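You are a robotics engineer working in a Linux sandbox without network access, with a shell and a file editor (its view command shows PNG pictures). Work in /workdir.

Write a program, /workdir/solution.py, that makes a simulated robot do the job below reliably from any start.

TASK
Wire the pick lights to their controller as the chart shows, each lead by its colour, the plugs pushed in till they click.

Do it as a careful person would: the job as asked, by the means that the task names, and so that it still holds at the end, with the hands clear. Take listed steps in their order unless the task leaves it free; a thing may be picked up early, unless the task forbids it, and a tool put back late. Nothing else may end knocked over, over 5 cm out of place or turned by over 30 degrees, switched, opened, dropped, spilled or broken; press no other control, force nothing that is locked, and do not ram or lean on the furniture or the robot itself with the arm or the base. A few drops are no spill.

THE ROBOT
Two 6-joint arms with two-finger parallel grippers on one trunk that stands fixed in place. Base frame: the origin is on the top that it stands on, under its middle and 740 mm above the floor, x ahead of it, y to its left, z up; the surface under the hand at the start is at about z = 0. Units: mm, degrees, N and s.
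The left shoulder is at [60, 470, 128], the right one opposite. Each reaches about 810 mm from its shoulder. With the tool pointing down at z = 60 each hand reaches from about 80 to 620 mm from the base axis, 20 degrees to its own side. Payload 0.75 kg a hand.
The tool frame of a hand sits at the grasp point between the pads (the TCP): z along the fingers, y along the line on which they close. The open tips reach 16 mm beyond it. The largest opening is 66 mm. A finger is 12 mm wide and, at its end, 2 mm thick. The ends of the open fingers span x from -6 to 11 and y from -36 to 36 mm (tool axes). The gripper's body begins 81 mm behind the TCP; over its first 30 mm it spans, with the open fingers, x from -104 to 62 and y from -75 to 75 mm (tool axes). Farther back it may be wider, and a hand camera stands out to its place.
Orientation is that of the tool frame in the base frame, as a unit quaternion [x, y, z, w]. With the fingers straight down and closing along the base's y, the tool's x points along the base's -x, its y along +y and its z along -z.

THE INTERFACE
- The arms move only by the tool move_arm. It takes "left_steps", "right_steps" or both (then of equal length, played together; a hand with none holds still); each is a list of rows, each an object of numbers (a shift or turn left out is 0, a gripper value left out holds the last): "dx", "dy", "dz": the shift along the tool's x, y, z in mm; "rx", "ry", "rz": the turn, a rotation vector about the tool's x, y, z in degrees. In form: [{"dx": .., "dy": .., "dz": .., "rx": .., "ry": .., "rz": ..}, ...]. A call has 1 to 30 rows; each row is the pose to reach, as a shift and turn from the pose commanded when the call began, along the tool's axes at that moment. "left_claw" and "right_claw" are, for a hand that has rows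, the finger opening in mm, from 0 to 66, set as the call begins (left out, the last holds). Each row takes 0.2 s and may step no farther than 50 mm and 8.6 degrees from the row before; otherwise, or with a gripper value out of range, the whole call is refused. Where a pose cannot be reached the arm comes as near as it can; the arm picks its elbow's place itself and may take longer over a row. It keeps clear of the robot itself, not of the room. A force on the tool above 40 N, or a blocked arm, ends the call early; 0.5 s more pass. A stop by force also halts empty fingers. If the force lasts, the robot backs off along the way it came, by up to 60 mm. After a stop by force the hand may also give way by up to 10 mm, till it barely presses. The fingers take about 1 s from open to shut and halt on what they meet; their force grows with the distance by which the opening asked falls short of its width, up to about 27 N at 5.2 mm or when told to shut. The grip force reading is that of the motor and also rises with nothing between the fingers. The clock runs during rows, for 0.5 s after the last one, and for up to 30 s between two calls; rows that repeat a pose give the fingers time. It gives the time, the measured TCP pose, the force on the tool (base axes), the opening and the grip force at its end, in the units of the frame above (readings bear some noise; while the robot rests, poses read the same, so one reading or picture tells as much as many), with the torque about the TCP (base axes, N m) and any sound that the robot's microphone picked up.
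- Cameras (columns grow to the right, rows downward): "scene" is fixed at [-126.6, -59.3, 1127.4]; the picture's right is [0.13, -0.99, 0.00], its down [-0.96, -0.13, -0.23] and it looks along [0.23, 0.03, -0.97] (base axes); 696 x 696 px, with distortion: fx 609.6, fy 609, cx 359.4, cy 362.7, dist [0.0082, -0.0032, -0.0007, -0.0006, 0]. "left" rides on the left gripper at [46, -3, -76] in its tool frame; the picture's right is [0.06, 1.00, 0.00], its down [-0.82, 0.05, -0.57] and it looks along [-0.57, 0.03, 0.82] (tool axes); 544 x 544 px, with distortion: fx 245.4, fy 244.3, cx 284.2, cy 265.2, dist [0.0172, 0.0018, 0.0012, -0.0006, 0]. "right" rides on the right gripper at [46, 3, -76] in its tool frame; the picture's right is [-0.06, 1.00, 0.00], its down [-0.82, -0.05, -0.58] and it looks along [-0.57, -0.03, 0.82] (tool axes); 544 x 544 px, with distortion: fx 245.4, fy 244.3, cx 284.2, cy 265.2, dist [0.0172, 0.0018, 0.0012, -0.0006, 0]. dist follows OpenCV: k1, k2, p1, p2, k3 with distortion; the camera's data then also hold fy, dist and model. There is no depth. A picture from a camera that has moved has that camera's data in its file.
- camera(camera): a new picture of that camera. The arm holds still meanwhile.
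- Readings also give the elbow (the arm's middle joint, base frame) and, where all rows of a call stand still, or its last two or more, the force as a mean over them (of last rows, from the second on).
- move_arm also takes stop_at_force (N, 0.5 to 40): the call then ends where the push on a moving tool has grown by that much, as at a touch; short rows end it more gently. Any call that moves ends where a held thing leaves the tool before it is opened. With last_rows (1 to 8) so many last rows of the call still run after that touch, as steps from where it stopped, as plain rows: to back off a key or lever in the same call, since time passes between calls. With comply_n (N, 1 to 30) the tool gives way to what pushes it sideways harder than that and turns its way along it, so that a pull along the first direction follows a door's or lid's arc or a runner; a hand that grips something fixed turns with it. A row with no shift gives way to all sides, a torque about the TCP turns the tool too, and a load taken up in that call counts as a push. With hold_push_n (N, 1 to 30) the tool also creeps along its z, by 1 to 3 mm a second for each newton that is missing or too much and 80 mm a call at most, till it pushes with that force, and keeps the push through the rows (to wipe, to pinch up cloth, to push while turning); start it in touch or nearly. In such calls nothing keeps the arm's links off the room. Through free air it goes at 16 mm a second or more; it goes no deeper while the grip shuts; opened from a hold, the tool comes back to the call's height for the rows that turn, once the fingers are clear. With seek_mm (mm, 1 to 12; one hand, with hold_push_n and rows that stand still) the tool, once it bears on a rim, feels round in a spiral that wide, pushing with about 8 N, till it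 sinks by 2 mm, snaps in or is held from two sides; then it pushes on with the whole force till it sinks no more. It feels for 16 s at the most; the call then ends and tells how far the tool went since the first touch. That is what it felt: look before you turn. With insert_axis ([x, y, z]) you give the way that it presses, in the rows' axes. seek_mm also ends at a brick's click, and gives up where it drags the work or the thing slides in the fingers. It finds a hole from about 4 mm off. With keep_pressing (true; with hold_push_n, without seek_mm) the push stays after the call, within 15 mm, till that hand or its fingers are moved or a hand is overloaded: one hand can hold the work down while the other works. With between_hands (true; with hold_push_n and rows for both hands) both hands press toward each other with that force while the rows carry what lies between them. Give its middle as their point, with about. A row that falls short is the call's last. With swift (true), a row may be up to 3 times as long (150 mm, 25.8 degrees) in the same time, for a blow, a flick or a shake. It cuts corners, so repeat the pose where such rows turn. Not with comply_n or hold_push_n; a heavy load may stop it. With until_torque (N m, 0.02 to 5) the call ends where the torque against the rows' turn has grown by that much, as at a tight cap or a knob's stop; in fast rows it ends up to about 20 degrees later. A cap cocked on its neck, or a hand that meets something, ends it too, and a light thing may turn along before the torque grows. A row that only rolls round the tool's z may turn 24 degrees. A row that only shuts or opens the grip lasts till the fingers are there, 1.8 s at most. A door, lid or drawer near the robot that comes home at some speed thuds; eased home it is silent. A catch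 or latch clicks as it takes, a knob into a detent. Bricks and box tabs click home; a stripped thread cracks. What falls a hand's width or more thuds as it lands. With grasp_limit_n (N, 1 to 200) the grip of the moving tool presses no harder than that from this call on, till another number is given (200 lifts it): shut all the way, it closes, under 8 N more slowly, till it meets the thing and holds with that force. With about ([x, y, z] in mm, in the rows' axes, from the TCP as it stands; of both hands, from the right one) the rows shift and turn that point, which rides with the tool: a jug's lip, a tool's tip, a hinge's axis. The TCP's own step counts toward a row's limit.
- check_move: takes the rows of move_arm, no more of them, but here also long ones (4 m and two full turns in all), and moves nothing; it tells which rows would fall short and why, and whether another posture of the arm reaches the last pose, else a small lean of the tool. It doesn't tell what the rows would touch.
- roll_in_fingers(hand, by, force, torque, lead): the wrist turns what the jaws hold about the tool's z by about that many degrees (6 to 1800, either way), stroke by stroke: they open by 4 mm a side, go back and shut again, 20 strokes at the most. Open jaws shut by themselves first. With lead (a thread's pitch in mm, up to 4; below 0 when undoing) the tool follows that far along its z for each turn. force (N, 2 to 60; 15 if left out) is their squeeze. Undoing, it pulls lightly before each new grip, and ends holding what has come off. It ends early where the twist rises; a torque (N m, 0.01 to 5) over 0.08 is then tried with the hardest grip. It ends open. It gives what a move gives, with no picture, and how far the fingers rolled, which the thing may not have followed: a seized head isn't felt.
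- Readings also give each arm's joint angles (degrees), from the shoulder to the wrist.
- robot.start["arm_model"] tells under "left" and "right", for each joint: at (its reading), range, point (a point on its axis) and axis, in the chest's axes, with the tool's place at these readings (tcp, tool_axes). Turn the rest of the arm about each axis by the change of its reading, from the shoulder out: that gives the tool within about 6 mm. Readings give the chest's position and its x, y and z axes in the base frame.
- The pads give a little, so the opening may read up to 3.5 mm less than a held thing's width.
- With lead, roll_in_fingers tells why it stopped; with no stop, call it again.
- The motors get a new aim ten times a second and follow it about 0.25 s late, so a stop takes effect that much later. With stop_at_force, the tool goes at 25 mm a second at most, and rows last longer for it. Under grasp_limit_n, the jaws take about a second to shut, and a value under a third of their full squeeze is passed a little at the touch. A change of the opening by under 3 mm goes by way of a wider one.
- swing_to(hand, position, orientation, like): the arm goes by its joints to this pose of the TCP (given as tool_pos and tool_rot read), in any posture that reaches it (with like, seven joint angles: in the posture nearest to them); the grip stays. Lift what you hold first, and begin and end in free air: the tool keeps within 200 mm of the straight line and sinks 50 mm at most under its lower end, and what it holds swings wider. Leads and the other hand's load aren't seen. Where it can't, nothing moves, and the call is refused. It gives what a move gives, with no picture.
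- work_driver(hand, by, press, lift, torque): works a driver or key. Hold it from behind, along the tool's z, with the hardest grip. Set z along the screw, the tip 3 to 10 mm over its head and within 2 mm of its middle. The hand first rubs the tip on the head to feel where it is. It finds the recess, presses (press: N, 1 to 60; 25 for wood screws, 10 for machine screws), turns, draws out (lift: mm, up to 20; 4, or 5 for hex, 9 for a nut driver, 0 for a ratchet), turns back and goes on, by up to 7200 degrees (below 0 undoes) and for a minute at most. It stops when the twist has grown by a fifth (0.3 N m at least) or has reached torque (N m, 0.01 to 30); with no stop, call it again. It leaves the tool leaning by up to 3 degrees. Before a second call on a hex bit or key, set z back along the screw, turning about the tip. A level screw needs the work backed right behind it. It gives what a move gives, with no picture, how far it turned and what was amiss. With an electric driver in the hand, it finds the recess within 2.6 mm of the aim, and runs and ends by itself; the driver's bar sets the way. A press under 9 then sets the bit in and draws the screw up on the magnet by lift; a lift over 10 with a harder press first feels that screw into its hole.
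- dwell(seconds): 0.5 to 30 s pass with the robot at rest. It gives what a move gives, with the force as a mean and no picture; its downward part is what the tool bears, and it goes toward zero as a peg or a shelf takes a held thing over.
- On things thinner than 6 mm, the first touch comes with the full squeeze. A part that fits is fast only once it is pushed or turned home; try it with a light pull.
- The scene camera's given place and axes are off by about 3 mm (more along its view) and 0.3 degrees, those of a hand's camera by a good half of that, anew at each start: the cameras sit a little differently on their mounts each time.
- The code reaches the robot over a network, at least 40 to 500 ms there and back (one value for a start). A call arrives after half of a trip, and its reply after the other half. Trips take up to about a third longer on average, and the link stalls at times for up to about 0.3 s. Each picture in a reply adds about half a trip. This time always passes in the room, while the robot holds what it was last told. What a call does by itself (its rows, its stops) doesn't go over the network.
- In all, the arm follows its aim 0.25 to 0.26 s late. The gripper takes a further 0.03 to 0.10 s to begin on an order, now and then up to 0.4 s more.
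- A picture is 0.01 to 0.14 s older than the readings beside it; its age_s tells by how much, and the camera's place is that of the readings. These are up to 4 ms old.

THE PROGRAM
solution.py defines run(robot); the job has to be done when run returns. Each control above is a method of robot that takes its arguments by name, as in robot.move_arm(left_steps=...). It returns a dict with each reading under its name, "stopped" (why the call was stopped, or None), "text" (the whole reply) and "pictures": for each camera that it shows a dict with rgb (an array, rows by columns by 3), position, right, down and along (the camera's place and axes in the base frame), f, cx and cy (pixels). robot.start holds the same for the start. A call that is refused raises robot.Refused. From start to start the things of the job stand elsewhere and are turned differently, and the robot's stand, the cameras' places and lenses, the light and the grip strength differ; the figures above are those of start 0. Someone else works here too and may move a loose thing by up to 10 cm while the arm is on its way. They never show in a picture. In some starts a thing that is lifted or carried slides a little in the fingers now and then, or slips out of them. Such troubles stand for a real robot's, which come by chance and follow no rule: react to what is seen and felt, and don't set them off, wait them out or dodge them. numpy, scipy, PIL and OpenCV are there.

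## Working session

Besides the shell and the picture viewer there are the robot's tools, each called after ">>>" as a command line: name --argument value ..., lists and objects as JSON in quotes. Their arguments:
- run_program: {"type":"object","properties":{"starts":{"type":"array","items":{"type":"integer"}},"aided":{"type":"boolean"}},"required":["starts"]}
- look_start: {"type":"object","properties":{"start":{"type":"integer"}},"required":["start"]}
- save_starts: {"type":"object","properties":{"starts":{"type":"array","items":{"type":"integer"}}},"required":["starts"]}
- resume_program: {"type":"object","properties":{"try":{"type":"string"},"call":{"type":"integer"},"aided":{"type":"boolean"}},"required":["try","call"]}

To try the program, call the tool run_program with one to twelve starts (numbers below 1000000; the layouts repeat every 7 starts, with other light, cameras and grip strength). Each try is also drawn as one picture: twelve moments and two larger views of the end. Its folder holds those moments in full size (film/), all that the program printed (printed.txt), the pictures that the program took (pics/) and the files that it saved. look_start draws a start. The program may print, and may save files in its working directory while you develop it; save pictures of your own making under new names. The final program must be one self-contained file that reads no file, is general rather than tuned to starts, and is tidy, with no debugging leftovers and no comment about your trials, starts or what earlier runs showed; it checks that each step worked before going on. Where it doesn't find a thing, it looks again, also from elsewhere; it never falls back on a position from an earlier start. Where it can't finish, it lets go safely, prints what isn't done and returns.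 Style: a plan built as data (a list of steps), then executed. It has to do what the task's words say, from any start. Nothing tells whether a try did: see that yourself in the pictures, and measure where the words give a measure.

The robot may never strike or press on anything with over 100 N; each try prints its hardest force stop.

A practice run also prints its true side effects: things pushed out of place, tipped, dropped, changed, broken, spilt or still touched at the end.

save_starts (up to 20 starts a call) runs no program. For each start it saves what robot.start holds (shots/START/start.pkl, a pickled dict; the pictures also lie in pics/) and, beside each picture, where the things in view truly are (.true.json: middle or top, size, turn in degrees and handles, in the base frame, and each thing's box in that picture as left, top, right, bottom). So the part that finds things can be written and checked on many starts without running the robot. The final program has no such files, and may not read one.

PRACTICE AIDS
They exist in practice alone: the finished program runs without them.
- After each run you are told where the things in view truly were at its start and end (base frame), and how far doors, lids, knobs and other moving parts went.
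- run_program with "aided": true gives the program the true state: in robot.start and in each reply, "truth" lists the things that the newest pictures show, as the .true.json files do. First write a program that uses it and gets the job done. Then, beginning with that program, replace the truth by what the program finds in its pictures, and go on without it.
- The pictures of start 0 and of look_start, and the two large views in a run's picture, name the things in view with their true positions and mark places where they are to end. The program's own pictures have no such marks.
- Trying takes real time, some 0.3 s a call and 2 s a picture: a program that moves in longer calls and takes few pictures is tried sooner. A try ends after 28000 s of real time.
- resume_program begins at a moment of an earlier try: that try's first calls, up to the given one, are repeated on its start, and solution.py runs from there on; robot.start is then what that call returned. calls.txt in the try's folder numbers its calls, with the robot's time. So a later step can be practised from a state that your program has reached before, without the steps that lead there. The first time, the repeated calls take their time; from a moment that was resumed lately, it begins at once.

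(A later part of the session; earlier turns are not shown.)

View /workdir/v/s.png

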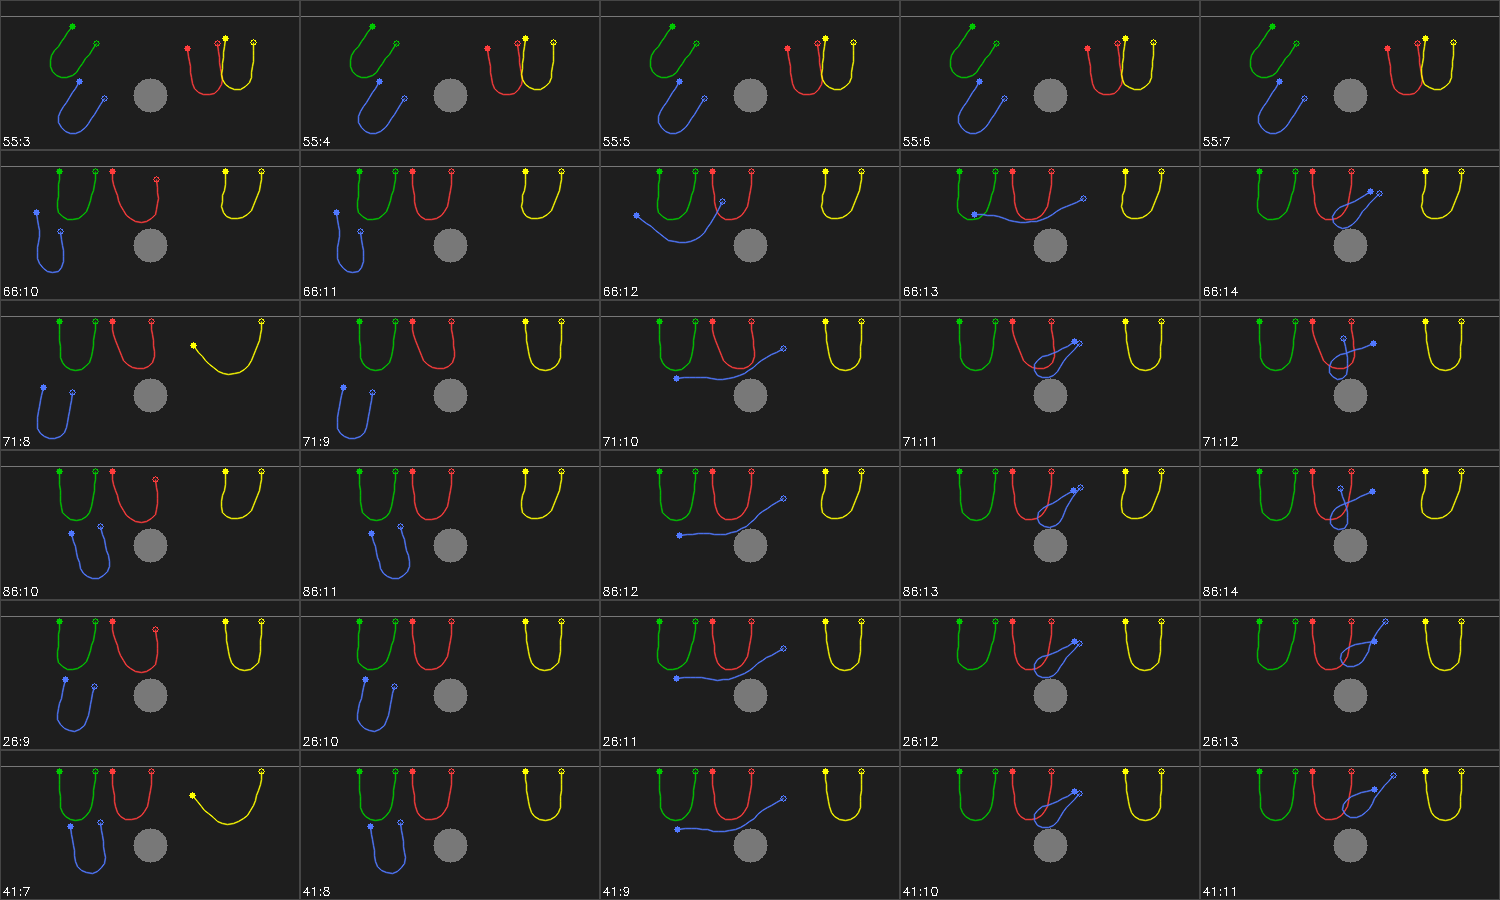

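```bash
cd /workdir; ls; wc -l src/*.py; cat src/g_job.py
```

```text
__pycache__
an1.py
an2.py
build.sh
cal1.py
cal10.py
cal2.py
cal3.py
cal4.py
cal5.py
cal6.py
cal7.py
cal8.py
cal9.py
camoff.pkl
cams.pkl
camsurvey.pkl
col1.py
colstat.pkl
core.py
crop.py
dev_arm.py
ed.py
exp.py
final.py
final_candidate.py
fits.pkl
inhand.pkl
kin.py
lay.py
lg.sh
mont.py
o.txt
o0.txt
o1.txt
os
osim.py
osum.sh
pics
plug0.py
runs
shots
solution.py
src
src_bak_0750
src_bak_1250
src_bak_1500
start0
t1.py
t10.py
t11.py
t12.py
t13.py
t14.py
t15.py
t16.py
t17.py
t18.py
t19.py
t2.py
t20.py
t21.py
t22.py
t23.py
t24.py
t25.py
t26.py
t27.py
t3.py
t4.py
t5.py
t6.py
t7.py
t8.py
t9.py
t_cal.py
util.py
v
vis0.py
vs.py
  188 src/a_geo.py
  263 src/b_cal.py
   72 src/c_plug.py
  177 src/d_arm.py
   26 src/dev.py
  102 src/e_table.py
   34 src/exp0.py
   62 src/exp1.py
   34 src/exp2.py
   13 src/exp3.py
   18 src/exp4.py
    4 src/exp5.py
   72 src/f_grasp.py
   53 src/faults.py
  553 src/g_job.py
 1671 total
# ---------------------------------------------------------------- the job

Step = namedtuple("Step", "what action arguments tries")

TRAVEL_HEIGHT, CARRY_HEIGHT = 115.0, 72.0
CROSSING = 110.0  # how far a hand may go past the mast
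SLACK = 230.0  # a plug that is taken farther than this from its lead's other plug drags that one along
LOOP_DEPTH = 165.0  # a wired lead lies within this distance of the boxes
APPROACH = pose((-10, 0, 14))  # from where the fingers come down on a plug
SHUT = 4.0  # fingers that are closer than this hold nothing
GOOD_FIT = 0.35  # the share of a plug's outline that a picture has to show
SURE, LIKELY = 0.78, 0.58  # how well a patch on the table's map matches a plug
SEATED_DEPTH = 10.0  # a latched plug's nose is seen at least this deep in its port
# Poses from which a hand looks at the boxes: box (from its own end of the rail), place, heading, lean, roll.
RAIL_LOOKS = [(0, (-70, 0, 100), 0, 8, 0), (0, (-60, -55, 70), 25, 22, 12), (1, (-75, 60, 70), -28, 0, 14),
              (1, (-50, 0, 58), 0, 15, 0), (2, (-75, 55, 75), -25, 20, -14), (2, (-60, 0, 60), 0, 10, 0),
              (2, (-75, -25, 70), 22, 0, 0)]
# Places from which a hand looks at the table, with its leans there.
TABLE_LOOKS = [((135, 175, 205), (12, -15)), ((165, 60, 190), (10, -20)), ((170, 320, 205), (5, -20, -40))]
BACK_LOOK = ((150, 190, 205), (-40,))
# Where a plug's tip is aimed, from the middle of its port, try by try.
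AIMS = [(0, 0), (0, 0), (0, 0), (0, 1.3), (1.3, 0), (0, -1.3), (-1.3, 0), (0, 0)]


class Job:
    """The steps of the job. Each returns whether its aim is reached, or raises Trouble."""

    def __init__(self, robot):
        self.robot = robot
        self.troubles = (Trouble, robot.Refused, ValueError, IndexError, cv2.error)  # the last three: a fit breaks down
        self.arms = {hand: Arm(robot, hand, Chain(robot.start, hand)) for hand in HANDS}
        self.out = set(HANDS)  # the hands that are not parked
        self.table = Table()
        self.wiring = self.calibration = None
        self.held = None  # colour and grasp of the plug in a hand
        self.entered = {}  # the ports that hold a plug, with its colour
        self.latched, self.home = set(), set()  # those where it has latched; those where it was then seen fully in
        self.misses, self.failed = 0, []  # the tries, and their grasps, since the fingers last held something

    @property
    def level(self):
        """The height of the table's top."""
        return self.calibration.rail()[2, 3]

    # ------------------------------------------------------------ moving about

    def travel(self, arm, target, height=TRAVEL_HEIGHT, claw=None):
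        """Goes up, across in front of the mast, and down to the target."""
        for hand in self.out - {arm.hand}:
            self.park(hand)
        self.out.add(arm.hand)
        first, last = raised(arm.tool, height), raised(target, height)
        way = [between(first, last, share) for share in np.linspace(0, 1, 7)[1:-1]]
        for tool in way:
            outward = unit(np.array([max(tool[0, 3], 0) + 50, tool[1, 3], 0]))
            while mast_clearance(tool, arm.gap) < 25 and tool[0, 3] < 185:
                tool[:3, 3] += 5 * outward
            while base_clearance(tool, arm.gap, arm.chain.points[0]) < 8 and tool[2, 3] < 190:
                tool[1, 3] -= 5 * arm.side
        arm.go(first, *way, last, target, step=40, claw=claw)

    def park(self, hand):
        arm = self.arms[hand]
        if hand in self.out:
            others, self.out = self.out - {hand}, set()
            try:
                arm.bend()
                self.travel(arm, hand_pose((250, 430 * arm.side, 225)))
            finally:
                self.out |= others
            self.out.discard(hand)
        return True

    def arm_near(self, place):
        return self.arms[HANDS[int(place[1, 3] < 0)]]

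    def usable(self, hand, tool, opening):
        arm = self.arms[hand]
        return (-arm.side * tool[1, 3] < np.clip(tool[0, 3] - 25, 0, CROSSING) and mast_clearance(tool, opening) > 4
                and base_clearance(tool, opening, arm.chain.points[0]) > 2
                and rail_clearance(tool, opening, self.calibration.rail()) > 2 and arm.reaches(tool))

    # ------------------------------------------------------------ looking

    def look_from_above(self, arm, lean):
        self.travel(arm, hand_pose((250, 170 * arm.side, 370), 0, lean, -20 * arm.side), claw=66)
        return arm.look()

    def overviews(self):
        """Pictures of the rail and the chart: one from the scene camera, then pairs from the two hands."""
        yield [View(self.robot.camera(camera="scene")["pictures"]["scene"])]
        for lean in (8, 24, 36):
            yield [self.look_from_above(arm, lean) for arm in self.arms.values()]

    def find_chart_and_rail(self):
        buttons = None
        for views in self.overviews():
            rows = [row for row in map(find_buttons, views) if row is not None]
            say("   buttons", [row.ravel() for row in rows])  #DBG
            if rows and buttons is None:
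                left, right = (row - row[CONTROLLER] for row in (rows[0], rows[-1]))  # each end from its own side
                buttons = np.r_[left[:CONTROLLER], right[CONTROLLER:]] + np.mean(rows, 0)[CONTROLLER]
            charts = [] if buttons is None else [read_chart(view, buttons) for view in views]
            say("   charts", [bool(chart) for chart in charts])  #DBG
            self.wiring = next(filter(None, charts), None)
            if self.wiring:
                self.calibration = Calibration({hand: arm.chain for hand, arm in self.arms.items()}, buttons)
                for arm in self.arms.values():
                    arm.calibration = self.calibration
                say(self.wiring, self.calibration.values[24:])  #DBG
                return True
        return False

    def measure_box(self, arm, count, place, heading, lean, roll):
        box = count if arm.hand == "left" else BOXES - 1 - count
        target = hand_pose(np.multiply(place, (1, arm.side, 1)), heading * arm.side, lean, roll * arm.side)
        self.travel(arm, self.calibration.box(box) @ target, height=CARRY_HEIGHT, claw=66)
        return self.calibration.add(arm.look(), box, search=True)

    def calibrate(self, hand):
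        """Measures the boxes on a hand's side, and with them that arm; a look that fails is taken again."""
        arm, missed = self.arms[hand], RAIL_LOOKS
        for _ in range(2):
            missed = [look for look in missed if not self.measure_box(arm, *look)]
            say("   missed", missed)  #DBG
        say(hand, self.calibration.values[self.calibration.ARM[hand]], self.calibration.values[24:])  #DBG
        self.look_at_table(arm, *TABLE_LOOKS[0])
        return len(missed) <= 2 and len({look[0] for look in RAIL_LOOKS if look not in missed}) == 3

    def look_at_table(self, arm, place, leans):
        poses = [hand_pose(np.multiply(place, (1, arm.side, 1)), 0, lean) for lean in leans]
        self.travel(arm, poses[0], claw=66)
        for index, target in enumerate(poses):
            if index:
                arm.go(target)
            self.table.update(arm.look(), [self.seat(port) for port in self.entered])
        keepmap(self.table)  #DBG

    def loose_plugs(self, colour, least=LIKELY):
        return self.table.plugs(colour, self.loose_count(colour), least, self.level)

    def loose_count(self, colour):
        return 2 - list(self.entered.values()).count(colour)

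    def find_plugs(self, colour):
        """Looks for a lead's loose plugs from one place after another, till all of them are seen well."""
        hands = sorted(HANDS, key=lambda hand: hand not in self.out)
        for (place, leans), hand in itertools.product(TABLE_LOOKS, hands):
            if len(self.loose_plugs(colour, SURE)) == self.loose_count(colour):
                break
            self.look_at_table(self.arms[hand], place, leans)
        plugs = self.loose_plugs(colour)
        if not plugs:
            raise Trouble(f"no loose {colour} plug is in sight")
        return plugs

    def seat(self, port, depth=NOSE):
        """The pose of a plug whose nose is so deep in a port."""
        return self.calibration.port(port) @ pose((depth - TIP, 0, 0))

    def check_port(self, arm, colour, port):
        """Looks at a port and notes its state; returns how deep its plug is in, or None if it has none."""
        self.travel(arm, pose((-14, 0, 24)) @ Grasp(arm.hand).tool(self.seat(port)), height=CARRY_HEIGHT, claw=40)
        view = arm.look()
        fit = max((fit_plug([view], colour, self.seat(port, depth), (4, 1, 1, 3, 4, 3)) for depth in (NOSE, 6)),
                  key=lambda fit: fit.share)
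        depth, *aside = apply(inv(self.calibration.port(port)) @ fit.pose, (TIP, 0, 0))
        say("   in port", port, np.r_[depth, aside], "%.2f" % fit.share, "latched" if port in self.latched else "")  #DBG
        self.home.discard(port)
        if fit.share < 0.3 or depth < 1.5 or np.abs(aside).max() > 4:
            self.entered.pop(port, None)
            self.latched.discard(port)
            return None
        self.entered[port] = colour
        if port in self.latched and depth > SEATED_DEPTH:
            self.home.add(port)
        return depth

    # ------------------------------------------------------------ choosing

    def grasps(self, plug, port=None):
        """The grasps that can take this plug, the handiest first; with a port, those that can also plug it in."""
        places = [plug] + ([] if port is None else [self.seat(port)])
        stretch = lambda hand: max(np.linalg.norm(place[:3, 3] - self.arms[hand].chain.points[0]) for place in places)
        for tilt, hand in itertools.product(TILTS, sorted(HANDS, key=stretch)):
            grasp = Grasp(hand, *tilt)
            if (sum(other[:4] == grasp[:4] for other in self.failed) < 2 and (port is None or self.serves(grasp, port))
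                    and self.takes(grasp, plug)):
                yield grasp

    def takes(self, grasp, plug):
        return (mast_clearance(grasp.tool(plug @ APPROACH), 44) > 0
                and self.usable(grasp.hand, grasp.tool(plug), grasp.opening))

    def handy(self, plug):
        return any(abs(grasp.roll) <= 10 for grasp in self.grasps(plug))

    def serves(self, grasp, port):
        return grasp.firm and self.usable(grasp.hand, grasp.carried(self.seat(port)), 2 * BODY[1])

    def in_loop(self, colour, places, margin=0):
        """Which of the places lie where the lead of that colour will lie once it is wired."""
        left, right = (apply(inv(self.calibration.port(port)), places) for port in self.wiring[colour])
        return (left[..., 0] > -LOOP_DEPTH - margin) & (left[..., 1] < 20 + margin) & (right[..., 1] > -20 - margin)

    def spot(self, colour, plug, grasp, near, port=None, avoid=(), heading=0):
        """A free place next to `near` where this grasp can lay the plug down: within reach of its lead's other
        plug and on its own side of that, outside the loops of the leads to avoid, and fit to go into the port."""
        grid = np.array(list(itertools.product(range(10, 171, 10), range(-400, 401, 10), range(-60, 61, 20))), float)
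        places, turns = np.c_[grid[:, :2], np.full(len(grid), self.level + BODY[2])], grid[:, 2]
        ways = np.c_[np.cos(np.radians(turns)), np.sin(np.radians(turns)), 0 * turns]
        room = self.table.room(colour, plug)(places[:, None] + ways[:, None] * np.arange(-24, 25, 6)[:, None]).min(1)
        cost = np.linalg.norm(places - near, axis=1) + np.abs(turns - heading) + 8 * np.maximum(0, 24 - room)
        for other in avoid:
            cost += 1000 * self.in_loop(other, places, 30)
        for other in self.wiring[colour]:
            if other in self.entered:
                cost += 1000 * (np.linalg.norm(places - self.seat(other)[:3, 3], axis=1) > SLACK)
        loose = self.loose_plugs(colour)
        if len(loose) == 2:
            side, other = max(zip((-1, 1), loose), key=lambda pair: distance(pair[1], plug))
            cost += 2000 * (side * (places[:, 1] - other[1, 3]) < 45)
        arm, fallback = self.arms[grasp.hand], None
        within = (arm.side * places[:, 1] > -CROSSING) & (np.linalg.norm(places, axis=1) > 110)
        for index in np.flatnonzero(within)[np.argsort(cost[within])][:400]:
            place = flat(*places[index], turns[index])
            if self.usable(grasp.hand, grasp.carried(place), 40):
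                if port is None or any(self.serves(Grasp(hand), port) and all(
                        self.usable(hand, Grasp(hand).tool(place @ pose(turn=(0, 0, turn))), 60) for turn in (-25, 25))
                        for hand in HANDS):
                    return place
                fallback = place if fallback is None else fallback
        if fallback is None:
            raise Trouble(f"there is no place for the {colour} plug")
        return fallback

    # ------------------------------------------------------------ handling a plug

    def pick(self, colour, plug, grasp):
        """Takes a plug from the table; returns the grasp as it came to be and the plug's pose in the hand."""
        arm = self.arms[grasp.hand]
        self.misses += 1
        say("  pick", colour, show(plug), grasp)  #DBG
        self.travel(arm, pose((0, 0, 42)) @ grasp.tool(plug), claw=44)
        views = [arm.look()]
        self.table.update(views[0], [self.seat(port) for port in self.entered])
        near = [seen for seen in self.loose_plugs(colour) if distance(seen, plug) < 25]
        fits = [fit_plug(views, colour, guess, (5, 5, 1.5, 5, 5, 12)) for guess in near + [plug]]
        fit = max(fits, key=lambda fit: fit.share)
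        say("   hover", show(fit.pose), "%.2f" % fit.share)  #DBG
        if fit.share < GOOD_FIT:
            raise Trouble(f"the {colour} plug is no longer where it was seen")
        grasp = free_pinch(views[0], fit.pose, grasp, self.failed)
        if not self.takes(grasp, fit.pose):
< truncated lines 352-365 >
...step=4)
        arm.grip(0)
        if not (SHUT if grasp.back > BODY[0] else 11) < arm.gap < 17.5 + abs(grasp.roll) / 10:
            raise Trouble(f"the fingers did not close on the {colour} plug")
        self.held, self.misses, self.failed = (colour, grasp), 0, []
        in_hand = inv(arm.tool) @ plug
        in_hand[1, 3] = 0
        in_hand[:3, :3] = (inv(grasp.carried(plug)) @ flat(0, 0, 0, heading_of(plug)))[:3, :3]
        arm.go(pose(plug[:3, :3] @ (-6, 0, 0) + (0, 0, 28)) @ arm.tool, step=12)
        return grasp, self.see_in_hand(arm, arm.look(), colour, in_hand)

    def see_in_hand(self, arm, view, colour, in_hand):
        """The held plug's pose in the tool's frame, or None where the picture does not show it well."""
        if arm.gap < SHUT:
            raise Trouble(f"the {colour} plug has slipped out of the fingers")
        fit = fit_plug([view], colour, view.tool @ in_hand, (4, 3, 4, 2, 8, 3))
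        say("   in hand", show(inv(view.tool @ in_hand) @ fit.pose), "tips", apply(inv(fit.pose) @ view.tool, FINGER_TIP), "%.2f" % fit.share)  #DBG
        return inv(view.tool) @ fit.pose if fit.share > GOOD_FIT else None

    def lay_down(self, place):
        _, grasp = self.held
        arm, target = self.arms[grasp.hand], grasp._replace(rise=grasp.rise + 1).carried(place)
        say("  lay down", show(place))  #DBG
        self.travel(arm, pose((0, 0, 15)) @ target, height=CARRY_HEIGHT)
        arm.go(target, step=5)
        self.release(arm)

    def release(self, arm):
        self.held = None
        arm.grip(26)
        arm.go(pose((0, 0, 25)) @ arm.tool, step=12)

    def can_insert(self, arm, in_hand, port):
        if in_hand is None:
            return False
        back, _, height = apply(inv(in_hand), FINGER_TIP)
        return -12.5 < back < 2 and height < -0.5 and self.usable(arm.hand, self.seat(port) @ inv(in_hand), arm.gap)

    def push(self, arm, in_hand, port, forces, aim=(0, 0)):
        """Pushes the plug into its port harder and harder till it clicks; returns where its tip has come."""
        mouth = self.calibration.port(port)
        tip = lambda: apply(inv(mouth) @ arm.tool @ in_hand, (TIP, 0, 0))
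        for force in forces:
            if not arm.clicked:
                depth = min(tip()[0] + 1.5, NOSE)
                arm.press(self.seat(port, depth) @ pose((0, *aim)) @ inv(in_hand), mouth, force)
                say("      tip", tip())  #DBG
        return tip()

    def holds(self, arm, port):
        """Pulls lightly at the plug in the fingers: one that has latched stays in."""
        mouth, before = self.calibration.port(port), arm.tool
        for force in (0, -1.5, -2.5, -3.5):
            arm.press(pose(1.5 * np.sign(force) * mouth[:3, 0]) @ arm.tool, mouth, force)
            say("      pull", force, difference(arm.tool, before)[:3])  #DBG
            if difference(before, arm.tool)[:3] @ mouth[:3, 0] > 2.5:
                return False
        return True

    def push_home(self, arm, in_hand, port, forces):
        """Pushes a plug that has entered its port till it latches, and lets it go."""
        self.push(arm, in_hand, port, forces)
        latched = arm.clicked or self.holds(arm, port)
        if not latched:
            self.push(arm, in_hand, port, forces)
        if latched or arm.clicked:
            self.latched.add(port)
        arm.press(arm.tool, self.seat(port), 0)
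        self.release(arm)

    def insert(self, arm, colour, in_hand, port):
        """Brings the held plug's nose into the port and pushes; returns whether it went in."""
        at = lambda depth, aim=(0, 0): self.seat(port, depth) @ pose((0, *aim)) @ inv(in_hand)
        self.travel(arm, at(-30), height=CARRY_HEIGHT)
        correction = np.zeros(2)
        for aim in AIMS:
            arm.go(at(-15, correction), step=5)
            view = arm.look()
            self.calibration.add(view, port // 2)
            say("   port seen", self.calibration.sightings[-1].view is view)  #DBG
            in_hand = self.see_in_hand(arm, view, colour, in_hand)
            if not self.can_insert(arm, in_hand, port):
                break
            arm.clicked = False
            arm.go(at(-10, aim + correction), at(1.5, aim + correction), step=3)
            touch = self.push(arm, in_hand, port, ())
            say("   touch", port, aim, correction, touch)  #DBG
            if self.push(arm, in_hand, port, (5, 7, 9), aim + correction / 2)[0] > 3:
                self.entered[port] = colour
                self.push_home(arm, in_hand, port, range(11, 22, 2))
                return True
            correction = np.clip(correction + 0.7 * (aim - touch[1:]), -3, 3)
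            arm.press(pose(-4 * self.seat(port)[:3, 0]) @ arm.tool, self.seat(port), -1)
        arm.go(pose(-15 * self.seat(port)[:3, 0]) @ arm.tool, step=8)
        return False

    def shove(self, arm, port, depth):
        """Pushes home a plug that is in its port, with the fingers on its boot and against the back of its body."""
        grasp, plug = Grasp(arm.hand, lean=20, back=BODY[0] + 7, opening=22, rise=-3), self.seat(port, depth)
        arm.go(grasp.tool(plug @ APPROACH @ pose((0, 0, 5))), step=12, claw=grasp.opening, hold=1)
        arm.go(grasp.tool(plug), step=4)
        arm.grip(0)
        if arm.gap < SHUT:
            raise Trouble("the fingers did not close on the plug in the port")
        arm.clicked = False
        self.push_home(arm, inv(arm.tool) @ plug, port, range(10, 29, 3))

    def let_go(self):
        """After trouble: lays down what a hand still holds, opens it and lifts it clear."""
        if self.held:
            colour, grasp = self.held
            arm = self.arms[grasp.hand]
            here = flat(*arm.tool[:3, 3])
            in_port = any(distance(self.seat(port), here) < 25 for port in self.entered)
            if arm.gap > SHUT and not in_port:
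                with contextlib.suppress(*self.troubles):
                    arm.go(pose((-20 * (here[0, 3] > 150), 0, 0)) @ arm.tool, step=8)
                    self.lay_down(self.spot(colour, here, grasp, here[:3, 3]))
        for hand in self.out:
            if self.held or self.arms[hand].tool[2, 3] < TRAVEL_HEIGHT:
                with contextlib.suppress(*self.troubles):
                    self.release(self.arms[hand])

    def move(self, colour, plug, near, **wishes):
        """Carries a plug to a free spot."""
        grasp = next(self.grasps(plug), None)
        if grasp is None:
            self.failed = []
            raise Trouble(f"no hand can take the {colour} plug")
        grasp, _ = self.pick(colour, plug, grasp)
        self.lay_down(self.spot(colour, plug, grasp, near, **wishes))

    def tug(self, colour, plug):
        """Shifts a plug by its cable, away from the mast or an arm's base; tells whether there was a way to."""
        posts = [np.zeros(3)] + [arm.chain.points[0] for arm in self.arms.values()]
        outward = unit(min(((plug[:3, 3] - post) * (1, 1, 0) for post in posts), key=np.linalg.norm))
        self.misses, self.failed = 0, []
        self.look_at_table(self.arm_near(plug), *BACK_LOOK)
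        for place in self.table.cable(colour, apply(plug, (-65, 0, 0)), self.level):
            pull = pose(70 * unit(2 * outward + unit(place[:3, 3] - plug[:3, 3])))
            for grasp in self.grasps(place):
                arm, target = self.arms[grasp.hand], grasp._replace(back=0, rise=-1.5).tool(place)
                if grasp.roll == 0 and self.usable(grasp.hand, pull @ target, grasp.opening):
                    say("  tug", colour, show(plug), "at", show(place), "by", pull[:2, 3], grasp)  #DBG
                    self.travel(arm, pose((0, 0, 20)) @ target, claw=grasp.opening)
                    arm.go(target, step=5)
                    arm.grip(0)
                    if arm.gap < 1.5:
                        raise Trouble(f"the fingers did not close on the {colour} cable")
                    arm.go(pose((0, 0, 10)) @ target, pose((0, 0, 10)) @ pull @ target, step=12)
                    self.release(arm)
                    return True
        return False

    def plug_in(self, colour, plug, grasp, port):
        """Takes a plug and pushes it into the port; one that sits badly in the hand is laid down again."""
        grasp, in_hand = self.pick(colour, plug, grasp)
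        arm = self.arms[grasp.hand]
        ready = grasp.firm and self.can_insert(arm, in_hand, port)
        if ready and self.insert(arm, colour, in_hand, port):
            self.check_port(arm, colour, port)
            return
        self.lay_down(self.spot(colour, plug, grasp, self.front(port), port))
        if ready:
            self.calibrate(grasp.hand)

    # ------------------------------------------------------------ the steps for a lead

    def front(self, port):
        return self.seat(port, -65)[:3, 3] * (1, 1, 0)

    def make_room(self, colour, earlier):
        """Moves the loose plugs of other leads from where this lead is going to lie, one in each go."""
        self.look_at_table(self.arm_near(self.seat(self.wiring[colour][0])), *TABLE_LOOKS[0])
        for other in LEADS:
            for plug in self.loose_plugs(other):
                if other != colour and self.in_loop(colour, plug[:3, 3]):
                    with self.table.changing(other):
                        self.move(other, plug, plug[:3, 3], avoid=earlier[other] + (colour,))
                    return False
        return True

    def may_go_first(self, port, other_plug, other_port):
        """Whether a port can be served while its lead's other plug still lies loose."""
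        away = other_plug[:3, 3] - self.seat(port)[:3, 3]
        return away[1] * (port - other_port) > 30 and np.linalg.norm(away) < SLACK + 80

    def advance(self, colour, ports):
        """Plugs in one of a lead's loose plugs or, where none can go in as they lie, lays one better."""
        pairs = list(zip(self.find_plugs(colour), ports))
        if sum(self.front(port)[1] - plug[1, 3] for plug, port in pairs) < 0:
            pairs.reverse()  # the plug that goes ahead comes first
        for (plug, port), (other, other_port) in zip(pairs, pairs[::-1]):
            if self.misses >= 3 or not self.handy(plug):
                if self.misses < 6 and port != other_port and distance(plug, other) < 150 and self.handy(other):
                    aside = (150, plug[1, 3] + SLACK * (port - other_port), 0)
                    return self.move(colour, other, aside, port=other_port)
                if self.tug(colour, plug):
                    return None
        for (plug, port), other in zip(pairs, pairs[::-1]):
            grasp = next(self.grasps(plug, port), None)
            if grasp and (len(pairs) == 1 or self.may_go_first(port, *other)):
                return self.plug_in(colour, plug, grasp, port)
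        plug, port = pairs[0]
        if np.linalg.norm(self.front(port) - plug[:3, 3]) < 120 and next(self.grasps(plug, port), None):
            return self.move(colour, pairs[-1][0], self.front(pairs[-1][1]), port=pairs[-1][1])
        ahead = self.front(port)[1] - pairs[-1][0][1, 3]
        heading = 60 * np.sign(ahead) if len(pairs) == 2 and abs(ahead) > SLACK else 0
        return self.move(colour, plug, self.front(port), port=port, heading=heading)

    def wire(self, colour):
        """One go at a lead."""
        ports = [port for port in self.wiring[colour] if port not in self.home]
        begun = [port for port in ports if port in self.entered]
        if begun:
            arm = self.arm_near(self.seat(begun[0]))
            depth = self.check_port(arm, colour, begun[0])
            if depth is not None and begun[0] not in self.home:
                self.shove(arm, begun[0], depth)
                self.check_port(arm, colour, begun[0])
        elif ports:
            with self.table.changing(colour):
                self.advance(colour, ports)
        return self.wired(colour)

    def wired(self, colour):
        return bool(self.wiring) and self.home.issuperset(self.wiring[colour])

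    def inspect(self, colour):
        """Looks at both ends of a lead once more, and mends what is amiss."""
        for port in self.wiring[colour][::-1]:
            self.check_port(self.arm_near(self.seat(port)), colour, port)
        return self.wire(colour)

    def wiring_plan(self):
        """The steps for all leads. A lead is wired once no loose plug lies in its place, and a long way is
        gone late, when the leads that it crosses are fast."""
        plugs = {colour: self.loose_plugs(colour) for colour in LEADS}
        ways = {colour: sum(abs(self.front(port)[1] - plug[1, 3]) + 2 * SLACK * (not self.handy(plug))
                            for plug, port in zip(plugs[colour], self.wiring[colour])) for colour in LEADS}
        order = min(itertools.permutations(LEADS), key=lambda order: sum(
            sum(self.in_loop(first, plug[:3, 3]) for plug in plugs[later]) + ways[first] / 400
            for first, later in itertools.combinations(order, 2)))
        earlier = {colour: order[:order.index(colour)] for colour in order}
        plan = []
        for colour in order:
            plan += [Step(f"make room for the {colour} lead", self.make_room, (colour, earlier), 6),
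                     Step(f"plug in both ends of the {colour} lead", self.wire, (colour,), 18)]
        return plan + [Step(f"find the {colour} lead in its two ports", self.inspect, (colour,), 6)
                       for colour in sorted(LEADS, key=self.wiring.get, reverse=True)]


def carry_out(job, plan):
    """Runs each step till it has worked or its tries are used up; returns the steps that are not done."""
    undone = []
    for step in plan:
        say("STEP", step.what)  #DBG
        for _ in range(step.tries):
            try:
                if step.action(*step.arguments):
                    break
            except job.troubles as trouble:
                say("TROUBLE", repr(trouble))  #DBG
                limit(job)  #DBG
                print(f"Trouble at the step '{step.what}': {trouble}")
                job.let_go()
        else:
            undone.append(step.what)
    return undone


def run(robot):
    job = Job(robot)
    parking = [Step(f"park the {hand} hand", job.park, (hand,), 3) for hand in HANDS]
    preparation = parking + [Step("find the chart and the boxes", job.find_chart_and_rail, (), 2)]
    calibration = [Step(f"measure the boxes with the {hand} hand", job.calibrate, (hand,), 3) for hand in HANDS[::-1]]
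    undone = carry_out(job, preparation) or carry_out(job, calibration)
    if not undone:
        carry_out(job, job.wiring_plan())
    undone += [f"plug in both ends of the {colour} lead" for colour in LEADS if not job.wired(colour)]
    undone += carry_out(job, parking)
    for what in undone:
        print(f"Not done: {what}.")
    if not undone:
        print("All four leads are wired as the chart shows, and every plug has latched.")
    summary(job)  #DBG
```

```bash
cd /workdir; cat src/e_table.py; cat osum.sh
```

```text
# ---------------------------------------------------------------- the chart and the leads on the table

LEADS = ("green", "red", "blue", "yellow")
CHART_HEIGHT = 170.0


def read_chart(view, buttons):
    """The two ports of each lead. The chart behind the rail draws the boxes as they stand, and each lead
    as a coloured U from one box to the next; the port at either end of the row stays empty."""
    places = {}
    for colour in LEADS:
        pixels = np.argwhere(view.mask(colour) * view.free)[:, ::-1]
        points = view.at_height(pixels, CHART_HEIGHT)[:, :2] - buttons[CONTROLLER] if len(pixels) else pixels
        points = points[(np.abs(points - (230, 0)) < (200, 400)).all(1)]
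        if len(points) < 8:
            return None
        places[colour] = np.median(points, 0)
    order = sorted(LEADS, key=lambda colour: -places[colour][1])
    steps = np.abs(np.diff([places[colour] for colour in order], axis=0))
    if steps[:, 0].max() < 70 and 35 < steps[:, 1].min() and steps[:, 1].max() < 170:
        return {colour: (2 * i + 1, 2 * i + 2) for i, colour in enumerate(order)}
    return None


class Table:
    """What the hand cameras last saw of the leads, as a map from above for each colour."""
    CELL = 1.5
    X, Y = np.arange(-130, 250, CELL), np.arange(-480, 480, CELL)
    HEADINGS = np.arange(-170, 181, 10.0)
    # Patterns, as zones: weight, from back to front, from inner to outer. A full match adds up to 1.
    PLUG = [(0.7, -13, 13, 0, 7), (0.3, -34, -15, 0, 2.5), (-0.4, -12, 12, 14, 18), (-0.4, 20, 32, 0, 7)]
    CABLE = [(1, -10, 10, 0, 1), (-3, -14, 14, 6, 17)]

    def __init__(self):
        x, y = np.meshgrid(self.X, self.Y, indexing="ij")
        self.points = np.dstack([x, y, np.full(x.shape, BODY[2])])
        self.maps = {colour: np.zeros(x.shape, np.float32) for colour in LEADS}

    def pattern(self, zones, heading):
        x, y = np.meshgrid(*2 * [np.arange(-25, 26) * self.CELL], indexing="ij")
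        along, across, _ = np.moveaxis(apply(flat(0, 0, 0, -heading), np.dstack([x, y, 0 * x])), -1, 0)
        weights = np.zeros(x.shape, np.float32)
        for weight, back, front, inner, outer in zones:
            zone = (back <= along) & (along <= front) & (inner <= np.abs(across)) & (np.abs(across) <= outer)
            weights += weight * zone / zone.sum()
        return weights

    def update(self, view, seated):
        """Takes in a picture; the plugs that sit in their ports hide the table behind them."""
        free = view.free.copy()
        for plug in seated:
            free[plug_patch(view, plug, 4) > 0] = 0
        pixels = view.project(self.points).clip(-9, 9999)
        rays = unit(self.points - view.pose[:3, 3])
        seen = (sample(free, pixels, cv2.INTER_NEAREST) > 0) & (rays[..., 2] < -0.66) & (rays @ view.pose[:3, 2] > 0.4)
        for colour in LEADS:
            self.maps[colour][seen] = sample(view.mask(colour), pixels, cv2.INTER_LINEAR)[seen]

    @contextlib.contextmanager
    def changing(self, colour):
        """Forgets a lead's place once it has been handled."""
        try:
            yield
        finally:
            self.maps[colour][:] = 0

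    def matches(self, image, zones, least, level):
        """The poses at which a map matches a pattern at least that well, the best first."""
        scores = np.array([cv2.filter2D(image, -1, self.pattern(zones, heading), borderType=cv2.BORDER_CONSTANT)
                           for heading in self.HEADINGS])
        best = scores.max(0)
        while best.max() > least:
            i, j = np.unravel_index(best.argmax(), best.shape)
            found = flat(self.X[i], self.Y[j], level + BODY[2], self.HEADINGS[scores[:, i, j].argmax()])
            say("      match", show(found)[[0, 1, 5]], "%.2f" % best.max())  #DBG
            best[(np.abs(apply(inv(found), self.points)[..., :2] + (10, 0)) < (36, 15)).all(2)] = 0
            yield found

    def plugs(self, colour, most, least, level):
        """The poses of the loose plugs of that colour. First comes the left one: it has the lead on its right."""
        found = itertools.islice(self.matches(self.maps[colour], self.PLUG, least, level), most)
        middle = np.average(self.points.reshape(-1, 3), 0, self.maps[colour].ravel() + 1e-9)
        return sorted(found, key=lambda plug: apply(inv(plug), middle)[1] - 0.3 * plug[1, 3])

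    def cable(self, colour, near, level):
        """Poses along a lead's cable where no other lead lies beside it, the nearest first."""
        clear = cv2.dilate(self.others(colour), np.ones((13, 13))) < 0.3
        found = self.matches(self.maps[colour] * clear, self.CABLE, 0.55, level)
        return sorted(found, key=lambda place: np.linalg.norm(place[:3, 3] - near))

    def others(self, colour):
        return sum(self.maps[other] for other in LEADS if other != colour)

    def room(self, colour, plug):
        """A function that tells how far places lie from every lead, but for this plug and its end of the cable."""
        far = np.linalg.norm(self.points - apply(plug, (-35, 0, 0)), axis=2) > 60
        taken = self.others(colour) + self.maps[colour] * far
        gaps = self.CELL * cv2.distanceTransform((taken < 0.3).astype(np.uint8), cv2.DIST_L2, 5).clip(0, 999)
        cells = lambda points: (points[..., 1::-1] - (self.Y[0], self.X[0])) / self.CELL
        return lambda points: sample(gaps, cells(points), cv2.INTER_NEAREST)


cat o0.txt o1.txt | sort -n > o.txt; echo "ok $(grep -c ' ok ' o.txt) of $(wc -l < o.txt)"; awk '{p+=$4;t+=$8;if($6>s)s=$6}END{print "picks",p/NR,"tugs",t/NR,"span",s}' o.txt; grep "FAIL\|TWIST\|CLEAR\|troubles\|Error\|tugs [3-9]\|picks 1[7-9]\|picks [2-9][0-9]" o.txt | sed 's/rouble(.//g; s/the //g' | cut -c1-200
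```

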